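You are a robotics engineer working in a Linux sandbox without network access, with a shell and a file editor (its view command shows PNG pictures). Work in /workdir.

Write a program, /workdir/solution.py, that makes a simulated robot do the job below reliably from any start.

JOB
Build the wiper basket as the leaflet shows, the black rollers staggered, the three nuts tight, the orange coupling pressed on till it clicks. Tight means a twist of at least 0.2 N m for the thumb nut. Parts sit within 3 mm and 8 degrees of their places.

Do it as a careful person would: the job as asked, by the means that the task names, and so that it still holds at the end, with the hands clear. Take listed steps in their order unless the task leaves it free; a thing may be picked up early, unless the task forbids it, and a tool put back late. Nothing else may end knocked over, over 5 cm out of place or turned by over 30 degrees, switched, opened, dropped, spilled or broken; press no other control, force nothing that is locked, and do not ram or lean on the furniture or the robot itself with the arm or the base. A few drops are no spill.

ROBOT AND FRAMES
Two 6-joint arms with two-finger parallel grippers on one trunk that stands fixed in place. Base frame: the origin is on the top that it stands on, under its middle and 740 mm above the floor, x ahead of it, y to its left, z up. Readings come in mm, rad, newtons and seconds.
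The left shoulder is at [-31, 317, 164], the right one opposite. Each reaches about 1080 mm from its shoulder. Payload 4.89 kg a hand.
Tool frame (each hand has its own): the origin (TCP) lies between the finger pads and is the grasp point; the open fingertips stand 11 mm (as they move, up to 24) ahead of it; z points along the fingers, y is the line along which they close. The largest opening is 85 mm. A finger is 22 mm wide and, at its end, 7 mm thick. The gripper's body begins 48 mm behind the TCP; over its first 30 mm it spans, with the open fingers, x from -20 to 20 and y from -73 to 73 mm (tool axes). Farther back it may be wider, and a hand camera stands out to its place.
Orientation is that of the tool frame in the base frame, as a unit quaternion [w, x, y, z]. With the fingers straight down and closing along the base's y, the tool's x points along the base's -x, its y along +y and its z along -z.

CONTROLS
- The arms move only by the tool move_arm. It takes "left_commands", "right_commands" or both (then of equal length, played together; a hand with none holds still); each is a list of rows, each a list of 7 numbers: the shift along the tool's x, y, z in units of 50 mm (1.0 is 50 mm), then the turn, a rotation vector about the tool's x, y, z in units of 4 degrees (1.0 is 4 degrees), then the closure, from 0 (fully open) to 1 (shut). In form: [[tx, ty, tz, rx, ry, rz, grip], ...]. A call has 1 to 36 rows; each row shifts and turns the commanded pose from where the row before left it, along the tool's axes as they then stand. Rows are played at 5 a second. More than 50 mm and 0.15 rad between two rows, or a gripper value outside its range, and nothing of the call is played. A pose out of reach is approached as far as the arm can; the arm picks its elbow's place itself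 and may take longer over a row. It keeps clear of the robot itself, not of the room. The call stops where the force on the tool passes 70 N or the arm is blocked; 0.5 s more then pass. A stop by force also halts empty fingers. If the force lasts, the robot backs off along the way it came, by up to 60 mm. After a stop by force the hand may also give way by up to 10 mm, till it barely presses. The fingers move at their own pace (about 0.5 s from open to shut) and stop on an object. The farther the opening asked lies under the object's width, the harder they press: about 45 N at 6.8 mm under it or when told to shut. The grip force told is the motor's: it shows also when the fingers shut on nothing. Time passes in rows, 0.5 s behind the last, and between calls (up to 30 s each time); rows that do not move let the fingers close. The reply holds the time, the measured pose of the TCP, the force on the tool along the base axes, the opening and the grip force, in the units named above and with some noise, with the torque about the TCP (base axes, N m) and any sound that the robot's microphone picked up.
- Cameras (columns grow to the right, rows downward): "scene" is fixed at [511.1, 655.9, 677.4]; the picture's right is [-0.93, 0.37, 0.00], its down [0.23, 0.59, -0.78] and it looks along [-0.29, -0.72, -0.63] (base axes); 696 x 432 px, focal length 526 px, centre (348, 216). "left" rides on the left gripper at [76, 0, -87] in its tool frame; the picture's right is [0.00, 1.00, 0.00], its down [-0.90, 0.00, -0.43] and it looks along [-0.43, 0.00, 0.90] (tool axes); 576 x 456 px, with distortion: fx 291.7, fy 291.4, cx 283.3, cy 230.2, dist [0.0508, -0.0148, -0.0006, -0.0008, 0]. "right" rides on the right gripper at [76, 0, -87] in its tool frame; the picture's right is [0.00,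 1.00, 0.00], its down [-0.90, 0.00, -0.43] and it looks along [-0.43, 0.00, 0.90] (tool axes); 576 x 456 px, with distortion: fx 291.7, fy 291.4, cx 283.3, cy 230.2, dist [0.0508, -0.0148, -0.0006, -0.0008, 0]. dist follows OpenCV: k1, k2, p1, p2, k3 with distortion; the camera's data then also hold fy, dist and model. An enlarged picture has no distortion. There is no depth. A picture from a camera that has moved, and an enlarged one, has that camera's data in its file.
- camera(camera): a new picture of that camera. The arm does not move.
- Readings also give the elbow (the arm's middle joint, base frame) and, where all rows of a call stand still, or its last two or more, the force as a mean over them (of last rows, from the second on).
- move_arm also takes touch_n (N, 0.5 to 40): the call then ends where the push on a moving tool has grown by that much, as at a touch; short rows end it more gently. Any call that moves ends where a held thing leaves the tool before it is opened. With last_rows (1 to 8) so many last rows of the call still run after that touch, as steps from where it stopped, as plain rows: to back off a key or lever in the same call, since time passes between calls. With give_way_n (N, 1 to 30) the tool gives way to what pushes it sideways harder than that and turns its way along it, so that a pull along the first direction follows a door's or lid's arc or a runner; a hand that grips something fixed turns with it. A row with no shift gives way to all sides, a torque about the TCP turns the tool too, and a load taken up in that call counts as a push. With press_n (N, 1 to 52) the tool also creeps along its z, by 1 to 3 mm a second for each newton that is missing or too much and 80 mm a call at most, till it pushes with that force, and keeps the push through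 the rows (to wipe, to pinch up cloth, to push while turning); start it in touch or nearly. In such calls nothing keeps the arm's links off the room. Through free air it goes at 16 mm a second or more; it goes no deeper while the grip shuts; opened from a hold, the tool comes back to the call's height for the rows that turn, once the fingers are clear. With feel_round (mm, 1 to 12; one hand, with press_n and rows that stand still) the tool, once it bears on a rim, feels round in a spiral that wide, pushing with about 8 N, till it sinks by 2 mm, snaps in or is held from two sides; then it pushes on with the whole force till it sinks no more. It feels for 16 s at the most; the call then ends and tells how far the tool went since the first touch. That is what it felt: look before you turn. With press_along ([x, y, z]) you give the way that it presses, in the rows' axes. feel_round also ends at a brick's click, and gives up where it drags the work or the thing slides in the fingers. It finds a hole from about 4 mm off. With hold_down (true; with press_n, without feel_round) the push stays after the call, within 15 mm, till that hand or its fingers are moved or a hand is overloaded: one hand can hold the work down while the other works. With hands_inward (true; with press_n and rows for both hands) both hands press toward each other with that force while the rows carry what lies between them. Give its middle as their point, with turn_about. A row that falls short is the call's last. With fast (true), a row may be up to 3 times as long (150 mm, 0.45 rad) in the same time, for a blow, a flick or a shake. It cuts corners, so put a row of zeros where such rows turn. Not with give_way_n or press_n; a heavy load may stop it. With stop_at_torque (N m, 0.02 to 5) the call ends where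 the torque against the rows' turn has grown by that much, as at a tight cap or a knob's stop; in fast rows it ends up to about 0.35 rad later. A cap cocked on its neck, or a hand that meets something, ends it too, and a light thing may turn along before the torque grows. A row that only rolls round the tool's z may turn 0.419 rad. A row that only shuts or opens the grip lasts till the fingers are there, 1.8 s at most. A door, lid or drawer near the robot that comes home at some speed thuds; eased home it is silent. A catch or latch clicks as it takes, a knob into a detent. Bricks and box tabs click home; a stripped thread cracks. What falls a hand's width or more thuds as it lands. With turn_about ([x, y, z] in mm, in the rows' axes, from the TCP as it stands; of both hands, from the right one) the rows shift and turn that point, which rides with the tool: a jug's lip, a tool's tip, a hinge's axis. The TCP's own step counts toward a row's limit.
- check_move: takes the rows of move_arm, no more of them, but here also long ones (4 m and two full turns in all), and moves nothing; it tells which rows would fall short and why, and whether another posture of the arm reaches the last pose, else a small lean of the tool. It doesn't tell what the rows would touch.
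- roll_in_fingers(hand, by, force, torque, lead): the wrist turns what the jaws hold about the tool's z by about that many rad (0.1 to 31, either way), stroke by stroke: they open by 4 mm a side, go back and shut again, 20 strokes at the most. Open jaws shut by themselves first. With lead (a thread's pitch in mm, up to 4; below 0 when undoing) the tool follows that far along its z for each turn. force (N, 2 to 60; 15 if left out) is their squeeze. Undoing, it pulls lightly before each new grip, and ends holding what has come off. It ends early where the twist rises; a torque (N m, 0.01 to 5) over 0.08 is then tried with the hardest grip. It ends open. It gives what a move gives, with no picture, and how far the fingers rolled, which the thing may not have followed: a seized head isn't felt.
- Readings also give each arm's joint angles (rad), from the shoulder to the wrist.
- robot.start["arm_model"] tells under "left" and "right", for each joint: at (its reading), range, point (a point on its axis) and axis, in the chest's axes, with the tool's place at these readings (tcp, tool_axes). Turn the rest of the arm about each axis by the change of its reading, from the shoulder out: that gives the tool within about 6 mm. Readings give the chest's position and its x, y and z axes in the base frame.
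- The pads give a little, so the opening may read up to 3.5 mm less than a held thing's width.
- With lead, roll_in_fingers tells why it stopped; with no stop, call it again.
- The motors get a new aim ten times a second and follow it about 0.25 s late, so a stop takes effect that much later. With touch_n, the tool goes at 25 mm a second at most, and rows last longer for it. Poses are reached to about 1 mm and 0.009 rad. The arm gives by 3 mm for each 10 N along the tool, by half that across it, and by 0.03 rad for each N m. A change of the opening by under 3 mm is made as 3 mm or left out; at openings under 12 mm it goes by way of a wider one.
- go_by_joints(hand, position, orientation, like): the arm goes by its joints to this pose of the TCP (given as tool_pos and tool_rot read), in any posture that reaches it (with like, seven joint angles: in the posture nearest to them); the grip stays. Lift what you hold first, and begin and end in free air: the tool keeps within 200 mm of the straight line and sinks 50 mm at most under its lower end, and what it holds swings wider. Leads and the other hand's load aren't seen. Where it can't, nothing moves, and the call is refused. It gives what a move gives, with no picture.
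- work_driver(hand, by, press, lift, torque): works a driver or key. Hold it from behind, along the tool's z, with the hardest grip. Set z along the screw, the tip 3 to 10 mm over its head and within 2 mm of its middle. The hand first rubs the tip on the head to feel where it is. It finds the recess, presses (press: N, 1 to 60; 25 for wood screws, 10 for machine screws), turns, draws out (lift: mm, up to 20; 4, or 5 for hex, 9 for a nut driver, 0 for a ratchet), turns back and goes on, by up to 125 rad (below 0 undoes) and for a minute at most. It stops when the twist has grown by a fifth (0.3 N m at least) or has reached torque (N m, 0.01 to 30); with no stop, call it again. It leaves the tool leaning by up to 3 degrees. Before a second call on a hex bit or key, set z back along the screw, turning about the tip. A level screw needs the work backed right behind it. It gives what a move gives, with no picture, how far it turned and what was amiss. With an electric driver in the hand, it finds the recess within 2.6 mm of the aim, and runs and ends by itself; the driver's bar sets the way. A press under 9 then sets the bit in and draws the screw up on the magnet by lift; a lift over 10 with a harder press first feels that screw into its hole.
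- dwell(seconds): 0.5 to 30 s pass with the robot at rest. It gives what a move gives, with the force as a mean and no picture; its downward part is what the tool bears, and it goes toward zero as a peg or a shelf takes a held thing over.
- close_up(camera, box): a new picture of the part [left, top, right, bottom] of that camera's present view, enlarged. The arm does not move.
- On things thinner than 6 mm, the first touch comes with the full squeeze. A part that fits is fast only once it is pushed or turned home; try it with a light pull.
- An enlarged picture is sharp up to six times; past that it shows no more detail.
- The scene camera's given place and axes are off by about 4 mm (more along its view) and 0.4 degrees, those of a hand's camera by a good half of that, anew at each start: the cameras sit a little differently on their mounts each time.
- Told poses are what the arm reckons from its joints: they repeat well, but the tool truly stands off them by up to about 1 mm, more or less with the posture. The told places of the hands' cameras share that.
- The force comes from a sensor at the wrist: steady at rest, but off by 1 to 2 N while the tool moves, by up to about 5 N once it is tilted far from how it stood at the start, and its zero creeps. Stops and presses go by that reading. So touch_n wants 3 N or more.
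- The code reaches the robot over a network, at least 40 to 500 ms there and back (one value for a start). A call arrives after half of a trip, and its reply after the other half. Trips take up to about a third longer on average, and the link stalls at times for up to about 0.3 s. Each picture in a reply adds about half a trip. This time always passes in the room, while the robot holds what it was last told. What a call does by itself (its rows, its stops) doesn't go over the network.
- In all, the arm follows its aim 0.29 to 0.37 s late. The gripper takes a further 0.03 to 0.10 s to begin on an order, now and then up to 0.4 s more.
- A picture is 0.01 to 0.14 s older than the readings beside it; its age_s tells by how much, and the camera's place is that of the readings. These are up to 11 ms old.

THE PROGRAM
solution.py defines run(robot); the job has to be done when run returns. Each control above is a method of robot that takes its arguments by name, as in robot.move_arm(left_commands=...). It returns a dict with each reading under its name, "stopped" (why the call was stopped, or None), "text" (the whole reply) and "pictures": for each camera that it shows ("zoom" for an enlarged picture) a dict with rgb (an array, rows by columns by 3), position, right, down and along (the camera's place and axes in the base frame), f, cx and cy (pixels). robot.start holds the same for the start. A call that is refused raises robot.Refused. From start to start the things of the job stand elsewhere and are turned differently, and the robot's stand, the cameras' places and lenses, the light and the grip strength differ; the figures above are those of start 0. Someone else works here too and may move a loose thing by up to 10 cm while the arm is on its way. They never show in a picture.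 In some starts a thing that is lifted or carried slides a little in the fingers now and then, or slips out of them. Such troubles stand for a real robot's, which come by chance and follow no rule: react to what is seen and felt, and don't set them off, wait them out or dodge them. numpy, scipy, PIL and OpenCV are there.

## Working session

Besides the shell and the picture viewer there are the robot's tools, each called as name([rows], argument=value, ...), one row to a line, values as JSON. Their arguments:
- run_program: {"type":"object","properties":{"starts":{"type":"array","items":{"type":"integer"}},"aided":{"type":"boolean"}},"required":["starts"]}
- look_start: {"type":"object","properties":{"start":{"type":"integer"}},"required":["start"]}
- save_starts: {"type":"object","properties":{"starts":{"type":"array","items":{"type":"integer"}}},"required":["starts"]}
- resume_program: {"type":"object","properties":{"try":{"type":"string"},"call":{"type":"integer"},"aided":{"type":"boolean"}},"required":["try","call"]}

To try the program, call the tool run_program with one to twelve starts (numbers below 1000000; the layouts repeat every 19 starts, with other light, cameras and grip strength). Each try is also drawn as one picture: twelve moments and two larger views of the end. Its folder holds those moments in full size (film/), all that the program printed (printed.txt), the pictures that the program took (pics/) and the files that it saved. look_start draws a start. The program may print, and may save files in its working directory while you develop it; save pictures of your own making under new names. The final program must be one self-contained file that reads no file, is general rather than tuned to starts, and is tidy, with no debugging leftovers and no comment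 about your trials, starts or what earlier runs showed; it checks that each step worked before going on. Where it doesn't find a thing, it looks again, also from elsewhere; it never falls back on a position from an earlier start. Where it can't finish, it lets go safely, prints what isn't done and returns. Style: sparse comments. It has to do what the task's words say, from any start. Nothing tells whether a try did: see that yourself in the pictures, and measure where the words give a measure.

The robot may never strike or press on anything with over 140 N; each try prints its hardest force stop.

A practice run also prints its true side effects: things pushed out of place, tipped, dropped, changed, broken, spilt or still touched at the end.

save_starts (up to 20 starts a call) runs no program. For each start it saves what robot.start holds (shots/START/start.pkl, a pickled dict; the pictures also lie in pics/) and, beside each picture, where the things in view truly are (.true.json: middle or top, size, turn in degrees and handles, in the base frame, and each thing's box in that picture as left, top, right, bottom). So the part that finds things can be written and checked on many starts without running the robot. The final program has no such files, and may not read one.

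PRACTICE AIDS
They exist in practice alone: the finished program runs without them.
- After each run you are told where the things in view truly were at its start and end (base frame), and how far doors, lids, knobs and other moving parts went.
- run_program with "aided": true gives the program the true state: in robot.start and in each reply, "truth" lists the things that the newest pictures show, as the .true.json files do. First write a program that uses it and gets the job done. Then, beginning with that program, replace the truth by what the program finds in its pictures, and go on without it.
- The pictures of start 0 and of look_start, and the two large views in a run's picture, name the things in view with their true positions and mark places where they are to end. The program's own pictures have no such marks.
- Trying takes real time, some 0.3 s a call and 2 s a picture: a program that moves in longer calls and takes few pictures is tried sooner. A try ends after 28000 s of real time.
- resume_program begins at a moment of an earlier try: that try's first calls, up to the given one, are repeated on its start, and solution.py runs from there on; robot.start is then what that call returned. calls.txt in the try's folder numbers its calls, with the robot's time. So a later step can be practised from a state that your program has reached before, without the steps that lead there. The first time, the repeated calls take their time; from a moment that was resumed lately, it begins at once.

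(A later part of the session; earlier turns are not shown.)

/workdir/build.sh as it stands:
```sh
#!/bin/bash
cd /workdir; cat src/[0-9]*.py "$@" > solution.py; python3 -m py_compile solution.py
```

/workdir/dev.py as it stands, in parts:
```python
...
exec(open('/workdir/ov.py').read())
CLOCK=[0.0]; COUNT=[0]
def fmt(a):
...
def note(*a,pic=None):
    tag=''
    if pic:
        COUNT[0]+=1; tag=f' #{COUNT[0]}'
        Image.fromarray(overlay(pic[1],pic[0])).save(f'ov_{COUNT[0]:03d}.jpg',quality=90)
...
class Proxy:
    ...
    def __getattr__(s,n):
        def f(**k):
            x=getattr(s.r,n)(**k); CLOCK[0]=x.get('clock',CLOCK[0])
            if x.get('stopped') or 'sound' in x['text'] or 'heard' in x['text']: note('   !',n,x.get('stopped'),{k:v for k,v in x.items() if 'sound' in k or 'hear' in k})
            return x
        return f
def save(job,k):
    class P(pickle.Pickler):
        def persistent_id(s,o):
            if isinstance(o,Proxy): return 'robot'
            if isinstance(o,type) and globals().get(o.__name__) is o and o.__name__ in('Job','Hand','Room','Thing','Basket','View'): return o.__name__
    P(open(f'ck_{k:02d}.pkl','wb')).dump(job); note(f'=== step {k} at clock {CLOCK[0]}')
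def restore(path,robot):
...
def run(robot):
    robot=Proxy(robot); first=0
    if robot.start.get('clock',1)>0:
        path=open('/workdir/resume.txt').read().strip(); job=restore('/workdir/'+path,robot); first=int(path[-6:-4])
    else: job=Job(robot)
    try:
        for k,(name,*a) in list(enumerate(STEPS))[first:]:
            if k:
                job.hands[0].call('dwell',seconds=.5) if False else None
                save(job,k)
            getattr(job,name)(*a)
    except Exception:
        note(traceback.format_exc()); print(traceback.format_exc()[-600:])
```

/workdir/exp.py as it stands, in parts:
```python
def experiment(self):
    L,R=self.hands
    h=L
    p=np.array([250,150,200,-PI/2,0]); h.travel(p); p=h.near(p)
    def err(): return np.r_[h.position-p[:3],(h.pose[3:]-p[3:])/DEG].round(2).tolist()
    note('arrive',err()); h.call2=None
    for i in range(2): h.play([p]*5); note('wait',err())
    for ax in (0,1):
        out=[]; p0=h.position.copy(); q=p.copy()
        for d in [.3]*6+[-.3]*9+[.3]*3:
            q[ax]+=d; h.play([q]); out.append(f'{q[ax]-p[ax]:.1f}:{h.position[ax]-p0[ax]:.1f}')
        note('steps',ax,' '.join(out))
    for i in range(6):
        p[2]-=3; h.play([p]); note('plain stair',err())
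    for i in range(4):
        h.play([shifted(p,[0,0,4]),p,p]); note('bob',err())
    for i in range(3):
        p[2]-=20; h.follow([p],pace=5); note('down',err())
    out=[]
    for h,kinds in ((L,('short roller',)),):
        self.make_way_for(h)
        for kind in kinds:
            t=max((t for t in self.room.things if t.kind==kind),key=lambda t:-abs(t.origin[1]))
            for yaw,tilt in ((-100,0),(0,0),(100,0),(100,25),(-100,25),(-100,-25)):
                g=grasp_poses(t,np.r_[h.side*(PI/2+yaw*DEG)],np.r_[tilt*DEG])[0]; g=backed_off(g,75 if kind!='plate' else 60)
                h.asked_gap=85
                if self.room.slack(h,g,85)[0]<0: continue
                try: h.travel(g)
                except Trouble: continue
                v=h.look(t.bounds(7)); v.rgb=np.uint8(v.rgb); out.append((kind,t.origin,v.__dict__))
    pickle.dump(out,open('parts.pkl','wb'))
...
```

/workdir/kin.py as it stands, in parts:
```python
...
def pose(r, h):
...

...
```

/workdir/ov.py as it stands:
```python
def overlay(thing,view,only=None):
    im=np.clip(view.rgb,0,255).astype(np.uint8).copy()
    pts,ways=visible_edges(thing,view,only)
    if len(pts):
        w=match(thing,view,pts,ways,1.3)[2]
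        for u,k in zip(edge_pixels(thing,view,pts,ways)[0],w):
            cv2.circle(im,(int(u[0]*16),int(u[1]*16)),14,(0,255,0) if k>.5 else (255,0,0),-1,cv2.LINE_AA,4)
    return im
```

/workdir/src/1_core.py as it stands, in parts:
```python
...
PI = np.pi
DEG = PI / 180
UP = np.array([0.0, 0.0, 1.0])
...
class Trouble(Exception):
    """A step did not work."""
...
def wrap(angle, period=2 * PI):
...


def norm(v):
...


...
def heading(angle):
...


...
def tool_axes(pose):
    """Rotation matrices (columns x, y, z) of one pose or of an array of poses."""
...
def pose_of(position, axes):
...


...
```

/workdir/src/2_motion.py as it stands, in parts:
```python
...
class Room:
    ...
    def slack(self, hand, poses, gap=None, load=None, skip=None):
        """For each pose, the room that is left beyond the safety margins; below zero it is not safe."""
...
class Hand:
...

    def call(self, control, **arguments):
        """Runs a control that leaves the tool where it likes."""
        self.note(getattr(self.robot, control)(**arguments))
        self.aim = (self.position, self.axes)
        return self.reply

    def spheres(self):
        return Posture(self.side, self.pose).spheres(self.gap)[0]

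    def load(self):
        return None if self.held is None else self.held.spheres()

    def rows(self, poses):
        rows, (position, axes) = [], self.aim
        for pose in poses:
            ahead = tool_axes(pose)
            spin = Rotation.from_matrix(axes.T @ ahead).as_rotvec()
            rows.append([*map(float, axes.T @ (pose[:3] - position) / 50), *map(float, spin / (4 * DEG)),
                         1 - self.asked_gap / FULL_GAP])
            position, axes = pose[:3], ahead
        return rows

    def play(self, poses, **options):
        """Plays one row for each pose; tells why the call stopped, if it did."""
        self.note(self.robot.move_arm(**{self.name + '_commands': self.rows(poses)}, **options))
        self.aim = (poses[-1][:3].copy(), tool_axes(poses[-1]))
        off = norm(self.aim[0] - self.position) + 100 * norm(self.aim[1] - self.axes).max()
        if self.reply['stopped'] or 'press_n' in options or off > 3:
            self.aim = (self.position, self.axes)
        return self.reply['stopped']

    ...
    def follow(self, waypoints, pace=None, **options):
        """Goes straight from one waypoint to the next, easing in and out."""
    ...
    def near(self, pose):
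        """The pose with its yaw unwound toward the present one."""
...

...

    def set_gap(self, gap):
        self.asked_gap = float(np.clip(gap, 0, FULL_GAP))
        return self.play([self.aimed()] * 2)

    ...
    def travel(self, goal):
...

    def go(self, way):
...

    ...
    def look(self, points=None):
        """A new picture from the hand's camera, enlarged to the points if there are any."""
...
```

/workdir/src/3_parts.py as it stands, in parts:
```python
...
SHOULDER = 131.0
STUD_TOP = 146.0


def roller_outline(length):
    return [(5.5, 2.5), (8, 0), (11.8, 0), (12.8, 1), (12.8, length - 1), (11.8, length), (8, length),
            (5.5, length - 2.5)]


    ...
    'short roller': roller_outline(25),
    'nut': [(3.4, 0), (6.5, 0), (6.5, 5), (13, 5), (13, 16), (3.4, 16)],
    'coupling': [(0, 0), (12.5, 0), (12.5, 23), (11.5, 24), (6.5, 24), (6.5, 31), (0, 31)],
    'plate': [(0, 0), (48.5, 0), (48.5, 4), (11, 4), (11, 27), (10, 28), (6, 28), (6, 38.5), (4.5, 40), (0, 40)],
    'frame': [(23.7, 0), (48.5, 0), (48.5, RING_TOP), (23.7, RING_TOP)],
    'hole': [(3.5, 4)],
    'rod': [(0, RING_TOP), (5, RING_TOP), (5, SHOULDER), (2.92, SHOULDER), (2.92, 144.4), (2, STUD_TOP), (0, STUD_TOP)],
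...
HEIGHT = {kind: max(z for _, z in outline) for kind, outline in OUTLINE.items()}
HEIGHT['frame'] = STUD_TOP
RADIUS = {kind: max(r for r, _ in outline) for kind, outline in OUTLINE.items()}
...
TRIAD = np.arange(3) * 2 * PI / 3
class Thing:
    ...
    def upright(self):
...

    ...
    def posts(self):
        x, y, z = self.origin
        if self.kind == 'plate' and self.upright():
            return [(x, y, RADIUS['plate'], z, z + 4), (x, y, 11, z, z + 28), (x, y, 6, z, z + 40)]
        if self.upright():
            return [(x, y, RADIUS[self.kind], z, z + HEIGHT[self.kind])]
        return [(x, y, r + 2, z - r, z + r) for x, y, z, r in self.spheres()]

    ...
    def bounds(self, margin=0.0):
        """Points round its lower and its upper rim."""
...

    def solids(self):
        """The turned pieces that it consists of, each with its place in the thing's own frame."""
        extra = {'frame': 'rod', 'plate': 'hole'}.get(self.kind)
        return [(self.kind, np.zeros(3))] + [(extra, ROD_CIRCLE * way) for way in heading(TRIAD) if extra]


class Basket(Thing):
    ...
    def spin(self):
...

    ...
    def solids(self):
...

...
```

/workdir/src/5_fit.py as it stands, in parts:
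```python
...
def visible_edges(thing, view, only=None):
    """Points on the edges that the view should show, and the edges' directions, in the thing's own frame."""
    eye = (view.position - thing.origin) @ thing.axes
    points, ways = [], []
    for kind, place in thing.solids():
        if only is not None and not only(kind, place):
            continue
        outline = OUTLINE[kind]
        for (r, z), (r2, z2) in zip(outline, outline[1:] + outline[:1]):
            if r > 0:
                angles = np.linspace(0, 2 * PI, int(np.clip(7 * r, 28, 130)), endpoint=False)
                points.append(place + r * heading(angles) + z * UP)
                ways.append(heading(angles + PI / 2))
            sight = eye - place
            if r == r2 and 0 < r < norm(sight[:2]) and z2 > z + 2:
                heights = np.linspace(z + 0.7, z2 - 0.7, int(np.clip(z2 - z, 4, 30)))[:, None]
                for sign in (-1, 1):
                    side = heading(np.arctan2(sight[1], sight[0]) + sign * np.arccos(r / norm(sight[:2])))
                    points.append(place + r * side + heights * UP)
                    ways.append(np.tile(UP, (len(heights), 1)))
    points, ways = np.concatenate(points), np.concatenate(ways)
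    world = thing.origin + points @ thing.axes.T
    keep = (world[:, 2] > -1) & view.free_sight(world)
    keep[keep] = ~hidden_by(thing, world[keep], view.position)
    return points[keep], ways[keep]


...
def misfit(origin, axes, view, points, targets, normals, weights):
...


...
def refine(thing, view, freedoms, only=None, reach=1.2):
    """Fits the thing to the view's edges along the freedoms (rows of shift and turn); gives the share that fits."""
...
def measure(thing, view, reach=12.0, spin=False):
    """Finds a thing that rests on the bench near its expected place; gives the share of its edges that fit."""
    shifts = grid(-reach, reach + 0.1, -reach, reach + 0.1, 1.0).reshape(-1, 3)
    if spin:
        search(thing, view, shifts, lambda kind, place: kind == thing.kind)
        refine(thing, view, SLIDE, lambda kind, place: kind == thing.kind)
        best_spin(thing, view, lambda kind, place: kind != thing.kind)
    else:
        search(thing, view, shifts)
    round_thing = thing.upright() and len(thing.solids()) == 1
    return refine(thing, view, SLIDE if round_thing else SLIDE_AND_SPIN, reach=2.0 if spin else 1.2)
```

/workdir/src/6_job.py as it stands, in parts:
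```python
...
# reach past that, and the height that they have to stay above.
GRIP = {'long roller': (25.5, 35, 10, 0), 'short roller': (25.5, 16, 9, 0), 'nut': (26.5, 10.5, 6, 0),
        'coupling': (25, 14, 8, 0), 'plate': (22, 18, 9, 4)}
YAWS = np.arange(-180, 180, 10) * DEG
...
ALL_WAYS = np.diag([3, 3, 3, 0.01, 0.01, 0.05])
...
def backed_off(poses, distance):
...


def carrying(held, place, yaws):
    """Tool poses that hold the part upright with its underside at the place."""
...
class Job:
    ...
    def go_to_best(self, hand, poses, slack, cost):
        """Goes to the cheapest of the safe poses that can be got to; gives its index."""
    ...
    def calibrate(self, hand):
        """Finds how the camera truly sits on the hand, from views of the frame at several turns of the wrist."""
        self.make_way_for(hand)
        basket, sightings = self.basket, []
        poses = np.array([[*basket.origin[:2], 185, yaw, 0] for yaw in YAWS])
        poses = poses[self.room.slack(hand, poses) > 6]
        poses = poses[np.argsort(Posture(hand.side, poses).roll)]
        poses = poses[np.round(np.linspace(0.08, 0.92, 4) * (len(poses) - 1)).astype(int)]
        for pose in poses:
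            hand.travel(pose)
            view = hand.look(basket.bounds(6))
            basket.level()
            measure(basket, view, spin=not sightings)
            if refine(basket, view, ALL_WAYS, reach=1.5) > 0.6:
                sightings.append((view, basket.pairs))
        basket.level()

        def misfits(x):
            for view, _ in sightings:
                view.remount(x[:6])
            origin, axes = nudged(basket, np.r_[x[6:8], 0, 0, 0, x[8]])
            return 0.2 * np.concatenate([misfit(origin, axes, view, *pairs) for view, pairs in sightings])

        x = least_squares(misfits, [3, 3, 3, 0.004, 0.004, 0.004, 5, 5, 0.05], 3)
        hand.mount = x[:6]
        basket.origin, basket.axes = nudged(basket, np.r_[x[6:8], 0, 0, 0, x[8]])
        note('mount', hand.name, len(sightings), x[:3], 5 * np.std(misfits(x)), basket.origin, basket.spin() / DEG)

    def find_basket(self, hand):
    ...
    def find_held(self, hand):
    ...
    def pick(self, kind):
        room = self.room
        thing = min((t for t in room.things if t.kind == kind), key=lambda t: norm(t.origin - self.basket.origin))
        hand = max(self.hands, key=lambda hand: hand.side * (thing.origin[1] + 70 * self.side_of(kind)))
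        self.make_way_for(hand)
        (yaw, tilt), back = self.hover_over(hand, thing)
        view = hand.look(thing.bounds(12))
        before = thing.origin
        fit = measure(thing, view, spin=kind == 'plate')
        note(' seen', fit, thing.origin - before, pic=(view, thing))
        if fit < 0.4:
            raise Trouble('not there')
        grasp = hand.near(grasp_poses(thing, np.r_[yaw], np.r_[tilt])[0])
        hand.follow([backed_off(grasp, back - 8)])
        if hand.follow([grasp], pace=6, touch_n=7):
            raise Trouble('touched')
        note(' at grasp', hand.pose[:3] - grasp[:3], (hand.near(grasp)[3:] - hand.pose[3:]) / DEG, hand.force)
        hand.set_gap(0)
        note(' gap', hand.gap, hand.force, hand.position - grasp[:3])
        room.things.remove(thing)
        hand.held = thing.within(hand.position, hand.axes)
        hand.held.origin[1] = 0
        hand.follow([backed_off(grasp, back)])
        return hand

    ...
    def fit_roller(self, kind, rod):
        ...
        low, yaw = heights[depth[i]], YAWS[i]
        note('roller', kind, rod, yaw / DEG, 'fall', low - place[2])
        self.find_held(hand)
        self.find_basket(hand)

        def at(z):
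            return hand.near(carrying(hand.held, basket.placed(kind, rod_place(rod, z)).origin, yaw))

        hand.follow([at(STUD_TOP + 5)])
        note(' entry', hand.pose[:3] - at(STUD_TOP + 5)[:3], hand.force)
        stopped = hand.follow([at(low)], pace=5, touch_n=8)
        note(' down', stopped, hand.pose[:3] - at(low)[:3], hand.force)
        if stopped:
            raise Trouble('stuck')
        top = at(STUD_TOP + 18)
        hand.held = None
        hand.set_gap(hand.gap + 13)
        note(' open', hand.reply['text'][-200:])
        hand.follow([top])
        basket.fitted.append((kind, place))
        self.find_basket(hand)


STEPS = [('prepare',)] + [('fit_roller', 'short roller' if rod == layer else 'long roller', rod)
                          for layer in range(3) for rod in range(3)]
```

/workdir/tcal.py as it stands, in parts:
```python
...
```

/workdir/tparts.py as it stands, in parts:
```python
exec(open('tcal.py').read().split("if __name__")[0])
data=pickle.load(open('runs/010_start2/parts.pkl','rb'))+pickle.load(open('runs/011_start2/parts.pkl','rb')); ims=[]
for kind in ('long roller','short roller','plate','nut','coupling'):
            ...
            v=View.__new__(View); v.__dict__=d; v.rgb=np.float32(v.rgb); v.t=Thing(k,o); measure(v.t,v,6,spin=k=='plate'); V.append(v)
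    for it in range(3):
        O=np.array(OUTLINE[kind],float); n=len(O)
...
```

resume_program(try="runs/009_start2", call=29)

```text
start 2: the program ran to its end; ended at 176 s after 56 calls; force stops 0; side effects: none; picture: runs/011_start2/film.png
truly, at the start (base frame, mm): wiper frame middle [208.0, 20.0, 73.0], turned -108.0 degrees; long roller middle [314.0, 300.0, 23.0], turned -93.0 degrees; long roller middle [295.0, 171.0, 23.0], turned -68.0 degrees; long roller middle [216.0, 171.0, 23.0], turned -79.0 degrees; short roller middle [39.0, 268.0, 13.0], turned -110.0 degrees; long roller middle [15.0, 161.0, 23.0], turned -102.0 degrees; long roller middle [152.0, 179.0, 23.0], turned -104.0 degrees; short roller middle [96.0, 53.0, 13.0], turned -85.0 degrees; top plate middle [212.0, -176.0, 20.0], turned -86.0 degrees; thumb nut middle [100.0, -44.0, 8.0], turned -106.0 degrees; thumb nut middle [125.0, -174.0, 8.0], turned -80.0 degrees; thumb nut middle [66.0, -288.0, 8.0], turned -125.0 degrees; drive coupling middle [237.0, -309.0, 16.0], turned -114.0 degrees; leaflet middle [452.0, 27.0, 133.0], turned -90.0 degrees
truly, at the end (base frame, mm): wiper frame middle [208.0, 20.0, 73.0], turned -108.0 degrees; long roller middle [314.0, 300.0, 23.0], turned -93.0 degrees; long roller middle [295.0, 171.0, 23.0], turned -68.0 degrees; long roller middle [216.0, 171.0, 23.0], turned -79.0 degrees; short roller middle [39.0, 268.0, 13.0], turned -110.0 degrees; long roller middle [204.0, 328.0, 23.0], turned -72.0 degrees; long roller middle [15.0, 161.0, 23.0], turned -102.0 degrees; long roller middle [152.0, 179.0, 23.0], turned -104.0 degrees; short roller middle [96.0, 53.0, 13.0], turned -85.0 degrees; top plate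 middle [212.0, -176.0, 20.0], turned -86.0 degrees; thumb nut middle [100.0, -44.0, 8.0], turned -106.0 degrees; thumb nut middle [125.0, -174.0, 8.0], turned -80.0 degrees; drive coupling middle [237.0, -309.0, 16.0], turned -114.0 degrees; leaflet middle [452.0, 27.0, 133.0], turned -90.0 degrees
```

```bash
cd /workdir && cat runs/011_start2/log.txt; python3 tparts.py
```

```text
0 === step 1 at clock 0.0
98 arrive [0.6, 0.4, -0.5, -0.16, -0.0]
100 wait [0.6, 0.4, -0.6, -0.16, -0.0]
102 wait [0.6, 0.4, -0.6, -0.16, -0.0]
122 steps 0 0.3:0.0 0.6:0.9 0.9:0.9 1.2:0.9 1.5:0.9 1.8:2.1 1.5:2.1 1.2:0.8 0.9:0.9 0.6:0.9 0.3:0.9 0.0:0.0 -0.3:0.1 -0.6:0.1 -0.9:-1.1 -0.6:-1.1 -0.3:-0.1 0.0:-0.1
142 steps 1 0.3:0.0 0.6:0.0 0.9:1.3 1.2:1.2 1.5:1.2 1.8:2.0 1.5:2.0 1.2:1.3 0.9:1.3 0.6:1.3 0.3:0.1 0.0:0.1 -0.3:0.1 -0.6:0.1 -0.9:-0.9 -0.6:-0.9 -0.3:0.2 0.0:0.2
143 plain stair [0.5, 0.3, 0.3, -0.16, -0.0]
144 plain stair [0.5, 0.1, -0.6, -0.16, -0.0]
145 plain stair [0.5, 0.0, 0.0, -0.16, -0.0]
146 plain stair [0.7, 0.1, -0.4, -0.16, -0.0]
148 plain stair [0.6, 0.1, -0.6, -0.16, -0.0]
149 plain stair [0.5, 0.1, -0.6, -0.16, -0.0]
150 bob [0.5, 0.3, -0.2, -0.16, -0.0]
152 bob [0.6, 0.3, -0.5, -0.16, -0.0]
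153 bob [0.6, 0.0, -0.6, -0.16, -0.0]
155 bob [0.8, 0.0, -0.2, -0.16, -0.0]
157 down [0.9, 0.6, -0.5, -0.16, -0.0]
160 down [1.0, 0.4, -0.2, -0.16, -0.0]
162 down [1.0, 0.4, -0.5, -0.16, -0.0]
long roller 4 [0.93, 0.86, 0.87, 0.92] [[5.51, 2.5], [8.0, 0.0], [11.89, -0.04], [13.01, 1.35], [13.01, 44.39], [12.03, 45.48], [7.95, 45.43], [5.51, 43.02]] [0.14 0.19 0.  ]
short roller 2 [0.91, 0.94] [[5.58, 2.57], [8.0, 0.0], [11.8, 0.0], [12.97, 1.09], [12.97, 24.28], [12.0, 25.29], [7.96, 25.35], [5.58, 22.88]] [0.1  0.35 0.  ]
plate 5 [0.86, 0.87, 0.77, 0.67, 0.72] [[0.0, 0.0], [48.63, -0.04], [48.63, 5.68], [10.95, 4.57], [10.95, 27.48], [10.05, 28.51], [6.0, 28.27], [6.0, 38.97], [4.51, 40.51], [0.0, 40.0]] [0.26 0.31 0.  ]
numpy/_core/fromnumeric.py:3860: RuntimeWarning: Mean of empty slice.
  return _methods._mean(a, axis=axis, dtype=dtype,
numpy/_core/_methods.py:144: RuntimeWarning: invalid value encountered in scalar divide
  ret = ret.dtype.type(ret / rcount)
Traceback (most recent call last):
  File "/workdir/tparts.py", line 22, in <module>
    J=np.vstack(J); Rr=np.concatenate(Rr); x=-np.linalg.solve(J.T@J+np.eye(J.shape[1])*300,J.T@Rr)
ValueError: need at least one array to concatenate
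```

View /workdir/view/a.png

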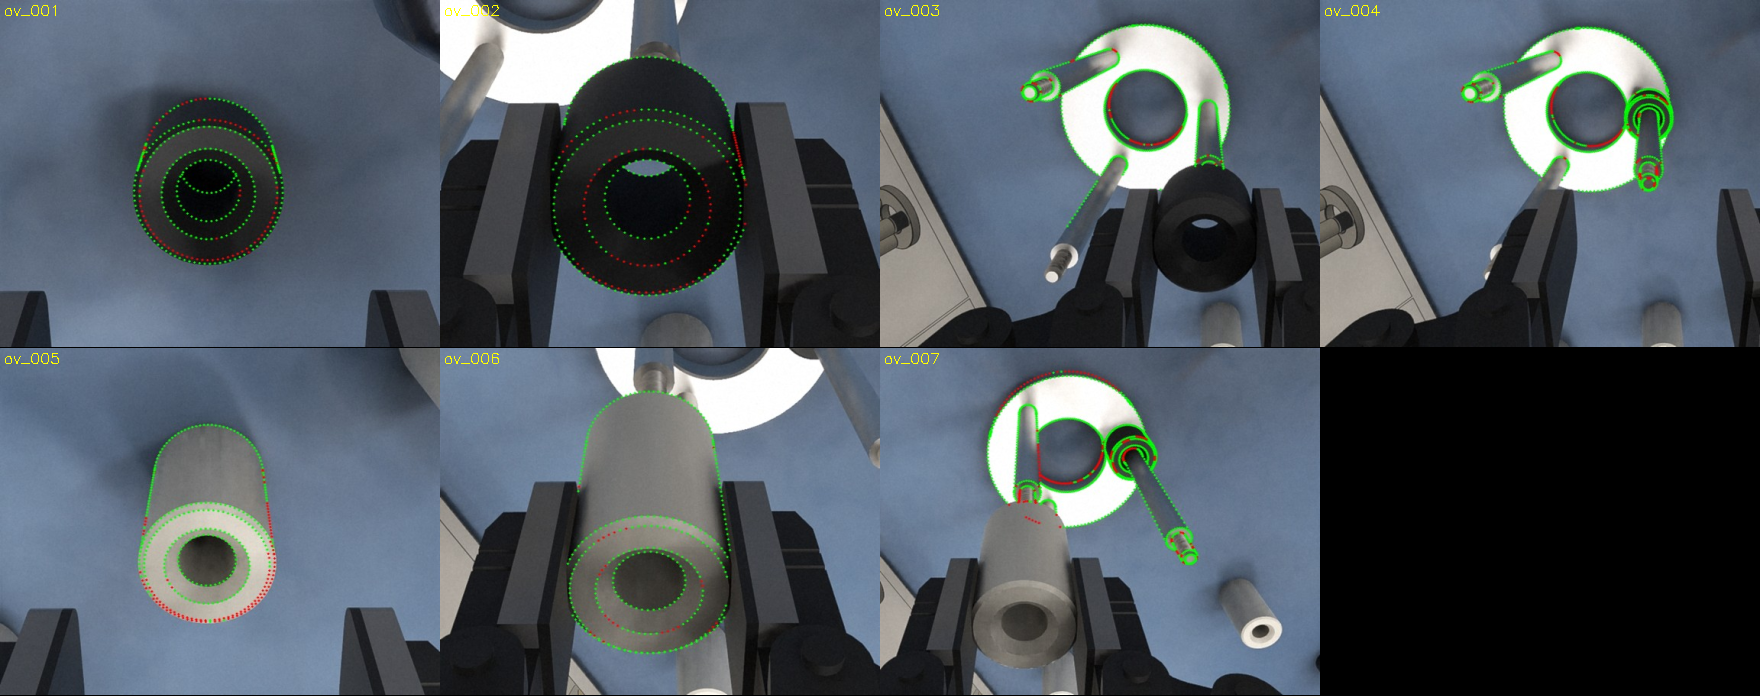

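```bash
cd /workdir && python3 - <<'EOF'
s=open('exp.py').read()
a=s.index("    for i in range(2): h.play"); b=s.index("    out=[]\n    for h,kinds")
s=s[:a]+"""    q=p.copy(); last=None
    for ax,n in ((0,14),(2,14)):
        for d in [.2]*n+[-.2]*6:
            q[ax]+=d; h.play([q]); j=np.array(h.reply['left_joint angles'])
            if last is None or norm(h.position-last)>.25: note('cmd',q[:3]-p[:3],'pos',h.position-p[:3],(j*1000).round().astype(int).tolist()); last=h.position
    q[0]+=.2
    for k,opt in enumerate((dict(touch_n=5),dict(give_way_n=5))):
        out=[]
        for i in range(7):
            q[0]+=.25; h.play([q],**opt); out.append(f'{q[0]-p[0]:.2f}:{h.position[0]-p[0]:.1f}')
        note(opt,*out)
"""+s[b:]
s=s.replace("((L,('short roller',)),)","((R,('nut','coupling')),)").replace("key=lambda t:-abs(t.origin[1])","key=lambda t:t.origin[0]").replace("75 if kind","60 if kind").replace("slack(h,g,85)","slack(h,g,85,skip=t)")
open('exp.py','w').write(s)
s=open('tparts.py').read()
s=s.replace("; ims=[]","+pickle.load(open('runs/012_start2/parts.pkl','rb')); ims=[]").replace("    for it in range(3):","    if not V: continue\n    for it in range(3):")
open('tparts.py','w').write(s)
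EOF
./build.sh dev.py exp.py
```

```text
(no output)
```

resume_program(try="runs/009_start2", call=29)

```text
start 2: the program ran to its end; ended at 212 s after 71 calls; force stops 0; side effects: none; picture: runs/012_start2/film.png
truly, at the start (base frame, mm): wiper frame middle [208.0, 20.0, 73.0], turned -108.0 degrees; long roller middle [314.0, 300.0, 23.0], turned -93.0 degrees; long roller middle [295.0, 171.0, 23.0], turned -68.0 degrees; long roller middle [216.0, 171.0, 23.0], turned -79.0 degrees; short roller middle [39.0, 268.0, 13.0], turned -110.0 degrees; long roller middle [15.0, 161.0, 23.0], turned -102.0 degrees; long roller middle [152.0, 179.0, 23.0], turned -104.0 degrees; short roller middle [96.0, 53.0, 13.0], turned -85.0 degrees; top plate middle [212.0, -176.0, 20.0], turned -86.0 degrees; thumb nut middle [100.0, -44.0, 8.0], turned -106.0 degrees; thumb nut middle [125.0, -174.0, 8.0], turned -80.0 degrees; thumb nut middle [66.0, -288.0, 8.0], turned -125.0 degrees; drive coupling middle [237.0, -309.0, 16.0], turned -114.0 degrees; leaflet middle [452.0, 27.0, 133.0], turned -90.0 degrees
truly, at the end (base frame, mm): wiper frame middle [208.0, 20.0, 73.0], turned -108.0 degrees; long roller middle [314.0, 300.0, 23.0], turned -93.0 degrees; long roller middle [295.0, 171.0, 23.0], turned -68.0 degrees; long roller middle [216.0, 171.0, 23.0], turned -79.0 degrees; long roller middle [152.0, 179.0, 23.0], turned -104.0 degrees; short roller middle [96.0, 53.0, 13.0], turned -85.0 degrees; top plate middle [212.0, -176.0, 20.0], turned -86.0 degrees; thumb nut middle [100.0, -44.0, 8.0], turned -106.0 degrees; thumb nut middle [125.0, -174.0, 8.0], turned -80.0 degrees; thumb nut middle [66.0, -288.0, 8.0],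 turned -125.0 degrees; drive coupling middle [237.0, -309.0, 16.0], turned -114.0 degrees; leaflet middle [452.0, 27.0, 133.0], turned -90.0 degrees
```

```bash
cd /workdir && cat runs/012_start2/log.txt; python3 tparts.py | tail -3
```

```text
0 === step 1 at clock 0.0
98 arrive [0.4, 0.0, -0.6, -0.16, -0.0]
99 cmd [0.2 0.0 0.0] pos [0.5 0.0 -0.7] [538, -421, 0, 2276, 1852, 1569, 2107]
100 cmd [0.4 0.0 0.0] pos [1.6 0.1 -0.7] [536, -419, 0, 2276, 1852, 1569, 2105]
106 cmd [1.4 0.0 0.0] pos [2.4 0.3 -0.7] [532, -417, 0, 2274, 1854, 1569, 2103]
111 cmd [2.4 0.0 0.0] pos [3.4 0.5 -0.8] [531, -415, 0, 2274, 1854, 1569, 2101]
118 cmd [2.0 0.0 0.0] pos [2.4 0.3 -0.8] [534, -417, 0, 2274, 1854, 1569, 2103]
122 cmd [1.6 0.0 0.4] pos [2.4 0.2 0.0] [534, -419, 0, 2272, 1850, 1569, 2103]
128 cmd [1.6 0.0 1.4] pos [2.5 0.0 1.1] [534, -419, 0, 2271, 1848, 1569, 2103]
132 cmd [1.6 0.0 2.2] pos [2.4 0.4 2.2] [534, -421, 0, 2269, 1845, 1569, 2103]
134 cmd [1.6 0.0 2.4] pos [2.4 0.3 1.9] [534, -419, 0, 2269, 1845, 1569, 2103]
143 cmd [1.6 0.0 1.6] pos [2.4 0.3 1.2] [534, -419, 0, 2271, 1848, 1569, 2103]
151 {'touch_n': 5} 2.05:2.4 2.30:2.4 2.55:3.6 2.80:3.6 3.05:3.6 3.30:3.6 3.55:3.6
159 {'give_way_n': 5} 3.80:4.4 4.05:4.4 4.30:4.4 4.55:4.4 4.80:4.4 5.05:5.3 5.30:5.3
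plate 5 [0.86, 0.87, 0.77, 0.67, 0.72] [[0.0, 0.0], [48.63, -0.04], [48.63, 5.68], [10.95, 4.57], [10.95, 27.48], [10.05, 28.51], [6.0, 28.27], [6.0, 38.97], [4.51, 40.51], [0.0, 40.0]] [0.26 0.31 0.  ]
nut 5 [0.84, 0.84, 0.83, 0.85, 0.86] [[3.52, 0.11], [6.5, 0.0], [6.5, 5.0], [12.9, 5.49], [12.9, 16.66], [3.52, 16.14]] [0.16 0.19 0.  ]
coupling 1 [0.71] [[0.0, 0.0], [12.47, 0.19], [12.47, 22.78], [11.51, 24.0], [6.38, 24.04], [6.38, 30.97], [0.0, 31.0]] [0. 0. 0.]Traceback (most recent call last):
  File "/workdir/tparts.py", line 29, in <module>
    ims.append(np.vstack([overlay(V[i].t,V[i]) for i in (0,-2)]))
                                  ~^^^
IndexError: list index out of range
```

```bash
cd /workdir
python3 - <<'EOF'
s=open('src/3_parts.py').read()
s=s.replace("""    return [(5.5, 2.5), (8, 0), (11.8, 0), (12.8, 1), (12.8, length - 1), (11.8, length), (8, length),
            (5.5, length - 2.5)]""","""    return [(5.5, 2.5), (8, 0), (12, 0), (13, 1), (13, length - 1), (12, length), (8, length), (5.5, length - 2.5)]""")
s=s.replace("[(3.4, 0), (6.5, 0), (6.5, 5), (13, 5), (13, 16), (3.4, 16)]","[(3.5, 0), (6.5, 0), (6.5, 5), (12.95, 5), (12.95, 16), (3.5, 16)]")
s=s.replace("(11.5, 24), (6.5, 24), (6.5, 31), (0, 31)],","(11.5, 24), (0, 24)],\n    'hex': [(0, 24), (7, 24), (7, 31), (0, 31)],")
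s=s.replace("(48.5, 4), (11, 4)","(48.5, PLATE_TOP), (11, PLATE_TOP)").replace("[(3.5, 4)]","[(3.5, PLATE_TOP)]").replace("STUD_TOP = 146.0\n","STUD_TOP = 146.0\nPLATE_TOP = 5.0\n")
s=s.replace("HEIGHT['frame'] = STUD_TOP","HEIGHT.update(frame=STUD_TOP, coupling=HEIGHT['hex'])").replace("z, z + 4)","z, z + PLATE_TOP)")
s=s.replace("""        extra = {'frame'""","""        if self.kind == 'coupling':
            return [('coupling', np.zeros(3)), ('hex', np.zeros(3))]
        extra = {'frame'""")
open('src/3_parts.py','w').write(s)
s=open('src/5_fit.py').read()
s=s.replace("if only is not None and not only(kind, place):","if kind == 'hex' or only is not None and not only(kind, place):")
s=s.replace("round_thing = thing.upright() and len(thing.solids()) == 1","round_thing = thing.upright() and thing.kind not in ('frame', 'plate')")
open('src/5_fit.py','w').write(s)
s=open('src/2_motion.py').read()
a=s.index("    def call(self"); b=s.index("    def spheres(self)")
s=s[:a]+'''    def call(self, control, **arguments):
        """Runs a control that leaves the tool where it likes."""
        self.note(getattr(self.robot, control)(**arguments))
        self.rebase()
        return self.reply

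    def rebase(self):
        """Takes the readings for the commanded pose, but keeps a commanded lean that they bear out."""
        axes = tool_axes(np.r_[self.pose[:4], pose_of(*self.aim)[4]])
        self.aim = (self.position, axes if norm(axes - self.axes).max() < 0.012 else self.axes)

'''+s[b:]
s=s.replace("""        if self.reply['stopped'] or 'press_n' in options or off > 3:
            self.aim = (self.position, self.axes)""","""        if self.reply['stopped'] or 'press_n' in options or off > 3:
            self.rebase()""")
s=s.replace('''    def set_gap(self''','''    def line_up(self, pose):
        """Goes straight to a pose in free air and takes out the offset that the readings still show."""
        self.go([self.near(pose)])
        for _ in range(4):
            error = self.position - pose[:3]
            error[np.abs(error) < [0.6, 0.6, 0.9]] = 0
            if not error.any():
                break
            self.aim = (self.aim[0] + error, self.aim[1])
            self.play([pose] * 2)

    def set_gap(self''')
open('src/2_motion.py','w').write(s)
s=open('src/6_job.py').read()
s=s.replace("(25.5, 35","(26, 35").replace("(25.5, 16","(26, 16").replace("(22, 18, 9, 4)","(22, 19, 9, PLATE_TOP)")
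s=s.replace("hand.follow([backed_off(grasp, back - 8)])","hand.line_up(backed_off(grasp, back - 15))")
s=s.replace("hand.follow([at(STUD_TOP + 5)])","hand.line_up(at(STUD_TOP + 5))").replace("pace=5, touch_n=8","pace=5, touch_n=12")
s=s.replace("        note(' open', hand.reply['text'][-200:])\n","")
s=s.replace("""            if refine(basket, view, ALL_WAYS, reach=1.5) > 0.6:""","""            refine(basket, view, ALL_WAYS, reach=2.0)
            if refine(basket, view, ALL_WAYS) > 0.6:""")
s=s.replace("""

STEPS = [""","""
    # ------------------------------------------------------------ plate

    def plate_yaws(self, held):
        \"\"\"The three yaws at which the held plate's holes match the rods.\"\"\"
        hole = tool_axes(carrying(held, np.zeros(3), 0.0)) @ held.axes[:, 0]
        return self.basket.spin() - np.arctan2(hole[1], hole[0]) + TRIAD

    def fit_plate(self):
        basket, room = self.basket, self.room
        hand = self.pick('plate')

        def at(z, yaws):
            return carrying(hand.held, basket.at(z), yaws)

        yaws = self.plate_yaws(hand.held)
        looks = at(STUD_TOP + 25, yaws)
        looks[:, :3] -= 75 * heading(yaws)
        slack = np.minimum(room.slack(hand, looks, load=hand.load()), room.slack(hand, at(SHOULDER, yaws), hand.gap + 14))
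        i = self.go_to_best(hand, looks, slack, 0)
        note('plate', yaws[i] / DEG, slack)
        self.find_held(hand)
        self.find_basket(hand)
        yaw = hand.pose[3] + wrap(self.plate_yaws(hand.held)[0] - hand.pose[3], 2 * PI / 3)
        hand.go([at(STUD_TOP + 20, yaw)])
        hand.line_up(at(STUD_TOP + 4, yaw))
        note(' entry', hand.pose[:3] - at(STUD_TOP + 4, yaw)[:3], hand.force)
        stopped = hand.follow([at(SHOULDER - 4, yaw)], pace=1.6, touch_n=8)
        note(' down', stopped, hand.pose[:3] - at(SHOULDER, yaw)[:3], hand.force, hand.torque)
        if hand.pose[2] - at(SHOULDER, yaw)[2] > 2.5:
            raise Trouble('stuck')
        top = at(STUD_TOP + 30, yaw)
        hand.held = None
        hand.set_gap(hand.gap + 14)
        hand.follow([top])
        basket.fitted.append(('plate', SHOULDER * UP))
        self.find_basket(hand)


STEPS = [""").replace("for rod in range(3)]\n","for rod in range(3)] + [('fit_plate',)]\n")
s=s.replace("""        for pose in poses:
            hand.travel(pose)
            view = hand.look(basket.bounds(6))""","""        for pose in poses:
            hand.travel(pose)
            view = hand.look(basket.bounds(6))""")
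s=s.replace("return 0.2 * np.concatenate([misfit(origin, axes, view, *pairs) for view, pairs in sightings])","return 0.2 * np.concatenate([misfit(origin, axes, view, *pairs) for view, pairs in sightings])")
open('src/6_job.py','w').write(s)
s=open('dev.py').read()
s=s.replace("""            if k:
                job.hands[0].call('dwell',seconds=.5) if False else None
                save(job,k)""","""            save(job,k)""")
s=s.replace("note(f'=== step {k} at clock {CLOCK[0]}')","note(f'=== step {k} last move call {MOVES[0]}')").replace("CLOCK=[0.0]; COUNT=[0]","CLOCK=[0.0]; COUNT=[0]; CALLS=[0]; MOVES=[0]")
s=s.replace("CLOCK[0]=x.get('clock',CLOCK[0])","CLOCK[0]=x.get('clock',CLOCK[0]); CALLS[0]+=1\n            if 'clock' in x: MOVES[0]=CALLS[0]")
s=s.replace("note('   !',n,x.get('stopped'),","note('   !',n,str(x.get('stopped'))[:75],")
open('dev.py','w').write(s)
EOF
./build.sh dev.py
```

```text
(no output)
```

run_program(starts=[2,1,3,11])

```text
start 2: the program ran to its end; ended at 441 s after 189 calls; force stops 0; side effects: none; picture: runs/013_start2/film.png
truly, at the start (base frame, mm): wiper frame middle [208.0, 20.0, 73.0], turned -108.0 degrees; long roller middle [314.0, 300.0, 23.0], turned -93.0 degrees; long roller middle [295.0, 171.0, 23.0], turned -68.0 degrees; long roller middle [216.0, 171.0, 23.0], turned -79.0 degrees; short roller middle [39.0, 268.0, 13.0], turned -110.0 degrees; long roller middle [15.0, 161.0, 23.0], turned -102.0 degrees; long roller middle [152.0, 179.0, 23.0], turned -104.0 degrees; short roller middle [96.0, 53.0, 13.0], turned -85.0 degrees; top plate middle [212.0, -176.0, 20.0], turned -86.0 degrees; thumb nut middle [100.0, -44.0, 8.0], turned -106.0 degrees; thumb nut middle [125.0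, -174.0, 8.0], turned -80.0 degrees; thumb nut middle [66.0, -288.0, 8.0], turned -125.0 degrees; drive coupling middle [237.0, -309.0, 16.0], turned -114.0 degrees; leaflet middle [452.0, 27.0, 133.0], turned -90.0 degrees
truly, at the end (base frame, mm): wiper frame middle [208.0, 20.0, 73.0], turned -108.0 degrees; short roller middle [216.0, -16.0, 72.0], turned -102.0 degrees; long roller middle [174.0, 31.0, 107.0], turned -93.0 degrees; long roller middle [174.0, 31.0, 62.0], turned -69.0 degrees; long roller middle [216.0, -16.0, 37.0], turned -72.0 degrees; short roller middle [235.0, 44.0, 117.0], turned -110.0 degrees; long roller middle [216.0, -16.0, 107.0], turned -101.0 degrees; long roller middle [235.0, 43.0, 82.0], turned -105.0 degrees; long roller middle [235.0, 44.0, 37.0], turned -107.0 degrees; short roller middle [174.0, 31.0, 27.0], turned -98.0 degrees; top plate middle [208.0, 19.0, 151.0], turned -108.0 degrees; thumb nut middle [100.0, -44.0, 8.0], turned -106.0 degrees; thumb nut middle [125.0, -174.0, 8.0], turned -80.0 degrees; thumb nut middle [66.0, -288.0, 8.0], turned -125.0 degrees; drive coupling middle [237.0, -309.0, 16.0], turned -114.0 degrees; leaflet middle [452.0, 27.0, 133.0], turned -90.0 degrees

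start 1: the program ran to its end; ended at 397 s after 203 calls; force stops 0; side effects: none; picture: runs/013_start1/film.png
truly, at the start (base frame, mm): wiper frame middle [148.0, 20.0, 73.0], turned -88.0 degrees; short roller middle [150.0, 293.0, 13.0], turned -88.0 degrees; long roller middle [257.0, 234.0, 23.0], turned -97.0 degrees; long roller middle [304.0, 104.0, 23.0], turned -74.0 degrees; long roller middle [246.0, 44.0, 23.0], turned -82.0 degrees; short roller middle [-18.0, 160.0, 13.0], turned -92.0 degrees; long roller middle [14.0, 229.0, 23.0], turned -117.0 degrees; long roller middle [165.0, 218.0, 23.0], turned -86.0 degrees; long roller middle [40.0, 96.0, 23.0], turned -110.0 degrees; short roller middle [125.0, 132.0, 13.0], turned -92.0 degrees; top plate middle [249.0, -147.0, 20.0], turned -75.0 degrees; thumb nut middle [24.0, -89.0, 8.0], turned -109.0 degrees; thumb nut middle [4.0, -159.0, 8.0], turned -70.0 degrees; thumb nut middle [-16.0, -210.0, 8.0], turned -116.0 degrees; drive coupling middle [125.0, -160.0, 16.0], turned -117.0 degrees; leaflet middle [473.0, -106.0, 133.0], turned -92.0 degrees
truly, at the end (base frame, mm): wiper frame middle [148.0, 20.0, 73.0], turned -88.0 degrees; short roller middle [165.0, 51.0, 117.0], turned -89.0 degrees; long roller middle [112.0, 18.0, 107.0], turned -97.0 degrees; long roller middle [113.0, 19.0, 62.0], turned -82.0 degrees; long roller middle [167.0, -11.0, 37.0], turned -67.0 degrees; short roller middle [168.0, -10.0, 72.0], turned -95.0 degrees; long roller middle [167.0, -11.0, 107.0], turned -119.0 degrees; long roller middle [165.0, 51.0, 82.0], turned -85.0 degrees; long roller middle [165.0, 52.0, 37.0], turned -109.0 degrees; short roller middle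 [112.0, 18.0, 27.0], turned -106.0 degrees; top plate middle [149.0, 20.0, 151.0], turned -88.0 degrees; thumb nut middle [24.0, -89.0, 8.0], turned -109.0 degrees; thumb nut middle [4.0, -159.0, 8.0], turned -70.0 degrees; thumb nut middle [-16.0, -210.0, 8.0], turned -116.0 degrees; drive coupling middle [125.0, -160.0, 16.0], turned -117.0 degrees; leaflet middle [473.0, -106.0, 133.0], turned -92.0 degrees

start 3: the program ran to its end; ended at 146 s after 54 calls; force stops 0; side effects: wb roller21 is still touched; picture: runs/013_start3/film.png
truly, at the start (base frame, mm): wiper frame middle [132.0, 94.0, 73.0], turned 119.0 degrees; short roller middle [155.0, -198.0, 13.0], turned 113.0 degrees; long roller middle [60.0, -159.0, 23.0], turned 119.0 degrees; long roller middle [106.0, -54.0, 23.0], turned 109.0 degrees; short roller middle [221.0, -167.0, 13.0], turned 73.0 degrees; long roller middle [106.0, -234.0, 23.0], turned 100.0 degrees; long roller middle [132.0, -114.0, 23.0], turned 87.0 degrees; long roller middle [273.0, 59.0, 23.0], turned 61.0 degrees; top plate middle [82.0, 257.0, 20.0], turned 76.0 degrees; thumb nut middle [274.0, 150.0, 8.0], turned 99.0 degrees; thumb nut middle [249.0, 240.0, 8.0], turned 59.0 degrees; thumb nut middle [303.0, 286.0, 8.0], turned 124.0 degrees; drive coupling middle [-26.0, 313.0, 16.0], turned 90.0 degrees
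truly, at the end (base frame, mm): wiper frame middle [132.0, 94.0, 73.0], turned 119.0 degrees; short roller middle [155.0, -198.0, 13.0], turned 113.0 degrees; long roller middle [-19.0, -221.0, 23.0], turned 77.0 degrees; long roller middle [60.0, -159.0, 23.0], turned 119.0 degrees; long roller middle [106.0, -54.0, 23.0], turned 109.0 degrees; short roller middle [221.0, -167.0, 13.0], turned 73.0 degrees; long roller middle [106.0, -234.0, 23.0], turned 100.0 degrees; long roller middle [132.0, -114.0, 23.0], turned 87.0 degrees; long roller middle [273.0, 59.0, 67.0], turned 61.0 degrees; short roller middle [163.0, 112.0, 27.0], turned 110.0 degrees; top plate middle [82.0, 257.0, 20.0], turned 76.0 degrees; thumb nut middle [274.0, 150.0, 8.0], turned 99.0 degrees; thumb nut middle [249.0, 240.0, 8.0], turned 59.0 degrees; thumb nut middle [303.0, 286.0, 8.0], turned 124.0 degrees; drive coupling middle [-26.0, 313.0, 16.0], turned 90.0 degrees
Traceback (most recent call last):
  File "solution.py", line 1213, in run
    getattr(job,name)(*a)
    ~~~~~~~~~~~~~~~~~^^^^
  File "solution.py", line 1106, in fit_roller
    i = self.go_to_best(hand, paths[0], np.where(heights[depth] < 110, slack[0], -1), heights[depth])
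  File "solution.py", line 965, in go_to_best
    raise NoWay(f'the {hand.name} hand has no clear way')
<run_path>.NoWay: the right hand has no clear way

start 11: the program ran to its end; ended at 486 s after 197 calls; force stops 0; side effects: none; picture: runs/013_start11/film.png
truly, at the start (base frame, mm): wiper frame middle [112.0, 10.0, 73.0], turned 91.0 degrees; short roller middle [163.0, -340.0, 13.0], turned 58.0 degrees; long roller middle [-30.0, -287.0, 23.0], turned 74.0 degrees; long roller middle [86.0, -113.0, 23.0], turned 114.0 degrees; long roller middle [1.0, -171.0, 23.0], turned 109.0 degrees; short roller middle [256.0, -214.0, 13.0], turned 88.0 degrees; long roller middle [94.0, -228.0, 23.0], turned 87.0 degrees; long roller middle [292.0, -128.0, 23.0], turned 78.0 degrees; long roller middle [91.0, -166.0, 23.0], turned 54.0 degrees; short roller middle [207.0, -41.0, 13.0], turned 118.0 degrees; top plate middle [59.0, 141.0, 20.0], turned 75.0 degrees; thumb nut middle [155.0, 124.0, 8.0], turned 72.0 degrees; thumb nut middle [248.0, 190.0, 8.0], turned 94.0 degrees; thumb nut middle [203.0, 303.0, 8.0], turned 106.0 degrees; drive coupling middle [50.0, 288.0, 16.0], turned 100.0 degrees
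truly, at the end (base frame, mm): wiper frame middle [112.0, 10.0, 73.0], turned 91.0 degrees; short roller middle [94.0, -21.0, 117.0], turned 10.0 degrees; long roller middle [93.0, 41.0, 107.0], turned 15.0 degrees; long roller middle [93.0, 41.0, 37.0], turned 34.0 degrees; long roller middle [148.0, 11.0, 62.0], turned 112.0 degrees; short roller middle [93.0, 41.0, 72.0], turned 128.0 degrees; long roller middle [147.0, 11.0, 107.0], turned 88.0 degrees; long roller middle [94.0, -21.0, 82.0], turned 68.0 degrees; long roller middle [94.0, -21.0, 37.0], turned -56.0 degrees; short roller middle [148.0, 11.0, 27.0], turned 97.0 degrees; top plate middle [111.0, 10.0, 151.0], turned 91.0 degrees; thumb nut middle [155.0, 124.0, 8.0], turned 72.0 degrees; thumb nut middle [248.0, 190.0, 8.0], turned 94.0 degrees; thumb nut middle [203.0, 303.0, 8.0], turned 106.0 degrees; drive coupling middle [50.0, 288.0, 16.0], turned 100.0 degrees; leaflet middle [-209.0, 16.0, 133.0], turned 91.0 degrees
```

```bash
cd /workdir && grep -h mount runs/013*/log.txt; tail -22 runs/013_start2/log.txt; tail -14 runs/013_start3/log.txt | head -8; grep -h -E "held|down|!" runs/013_start11/log.txt | cut -c1-120
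```

```text
65 mount right 4 [0.4 2.9 -1.2] 5.07 [147.3 20.0 0.0] -57.60
89 mount left 4 [-0.2 0.8 -5.9] 2.82 [148.8 20.6 0.0] -57.64
76 mount left 4 [-2.4 0.3 -2.6] 3.76 [111.8 10.5 0.0] 0.95
108 mount right 4 [0.6 -1.2 -0.3] 2.63 [111.2 8.4 0.0] 0.89
71 mount right 4 [-1.4 1.0 0.9] 1.99 [207.8 19.2 0.0] 42.09
98 mount left 4 [1.2 -1.1 -2.9] 5.61 [208.4 20.6 0.0] 41.91
73 mount left 4 [0.4 0.8 2.2] 3.37 [131.7 93.4 -0.0] 29.02
101 mount right 4 [-0.1 1.7 0.9] 4.17 [132.1 95.0 0.0] 28.86
364 === step 9 last move call 155
371 hover left short roller [40.2 267.1] [-130.0 30.0] 15.80
371  seen 0.84 [-0.5 2.1 0.0] #33
378  at grasp [-0.5 0.1 1.0] [-0.0 -0.1] [-0.4 0.5 -1.1]
380  gap 26.00 [-0.4 0.7 -1.1] [-0.6 0.2 1.0]
388 roller short roller 2 -130.00 fall 1.00
388  held 0.85 [0.9 0.2 -1.1] [0.1 -0.0 -0.1] #34
388  basket 0.75 [-0.6 0.4 0.4] -0.11 [-0.2 -0.0] #35
392  entry [-0.4 0.2 -0.1] [-0.4 0.5 -1.1]
396  down None [-0.6 0.4 -0.1] [-0.4 0.9 -0.9]
399  basket 0.75 [-0.0 -0.1 0.2] 0.07 [-0.2 -0.0] #36
399 === step 10 last move call 170
409 hover right plate [209.2 -176.3] [-180.0 0.0] 25.09
409  seen 0.88 [2.8 -0.3 0.0] #37
417  at grasp [0.1 -0.2 0.1] [0.1 0.1] [-0.6 -1.0 -0.2]
419  gap 22.00 [-0.4 -1.5 -0.0] [-0.0 -0.3 0.2]
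425 plate 158.45 [3.7 4.3 3.5]
425  held 0.86 [-0.1 -0.6 -0.9] [0.6 -0.1 0.0] #38
425  basket 0.82 [0.4 -0.9 -0.1] 0.19 [-0.2 0.2] #39
432  entry [0.1 -0.4 0.3] [-0.7 -1.7 -5.0]
436  down None [-0.1 -0.5 -0.7] [-1.4 -1.0 1.9] [0.1 -0.1 0.0]
441  basket 0.83 [-0.7 -0.3 -0.4] -0.69 [-0.3 -0.1] #40
138 hover right long roller [276.0 57.0] [-180.0 0.0] 38.28
138  seen 0.87 [-2.3 3.1 0.0] #5
143  at grasp [0.1 -0.6 -0.6] [-0.1 -0.2] [0.0 -0.4 0.3]
144  gap 25.50 [-0.4 -0.1 1.9] [0.2 -0.5 -0.5]
146 Traceback (most recent call last):
  File "solution.py", line 1213, in run
    getattr(job,name)(*a)
    ~~~~~~~~~~~~~~~~~^^^^
126  held 0.86 [0.0 -0.1 -0.2] [0.1 -0.0 0.0] #2
136  down None [0.2 0.5 -1.4] [0.3 0.0 -0.5]
166  held 0.82 [0.8 0.5 -0.5] [0.0 0.0 0.0] #6
175  down None [0.0 0.6 -0.7] [-0.1 -0.1 -0.2]
217  held 0.85 [1.4 0.8 -0.5] [0.1 0.0 0.0] #10
226  down None [-0.1 0.0 -0.6] [-0.4 -1.4 0.7]
248  held 0.82 [-0.0 1.2 -0.9] [-0.1 -0.0 0.0] #14
257  down None [-0.0 -0.2 0.4] [0.0 0.2 -0.4]
280  held 0.68 [-0.7 0.8 -0.2] [0.1 0.0 -0.0] #18
289  down None [-0.0 -0.3 0.5] [-0.1 -0.5 -0.1]
312  held 0.87 [0.5 1.0 -0.3] [-0.1 0.0 -0.0] #22
321  down None [-0.1 0.0 -0.2] [-0.1 0.0 -0.6]
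344  held 0.83 [0.3 0.3 -0.4] [-0.1 -0.0 -0.0] #26
357  down None [-0.4 0.9 -0.1] [-0.2 -0.3 0.6]
388  held 0.84 [0.6 -0.4 -0.5] [-0.2 -0.0 -0.1] #30
399  down None [0.1 0.0 0.6] [-0.7 1.0 0.1]
426  held 0.91 [-0.7 -1.2 -0.7] [0.1 -0.0 0.1] #34
434  down None [-0.1 0.1 1.5] [-1.7 0.5 -0.1]
466  held 0.85 [-0.1 0.8 -0.7] [0.7 -0.0 0.0] #38
482    ! move_arm stopped in row 18 (left hand): the force on the tool changed by as much as  {}
482  down stopped in row 18 (left hand): the force on the tool changed by as much as was asked; the commanded pose now l
```

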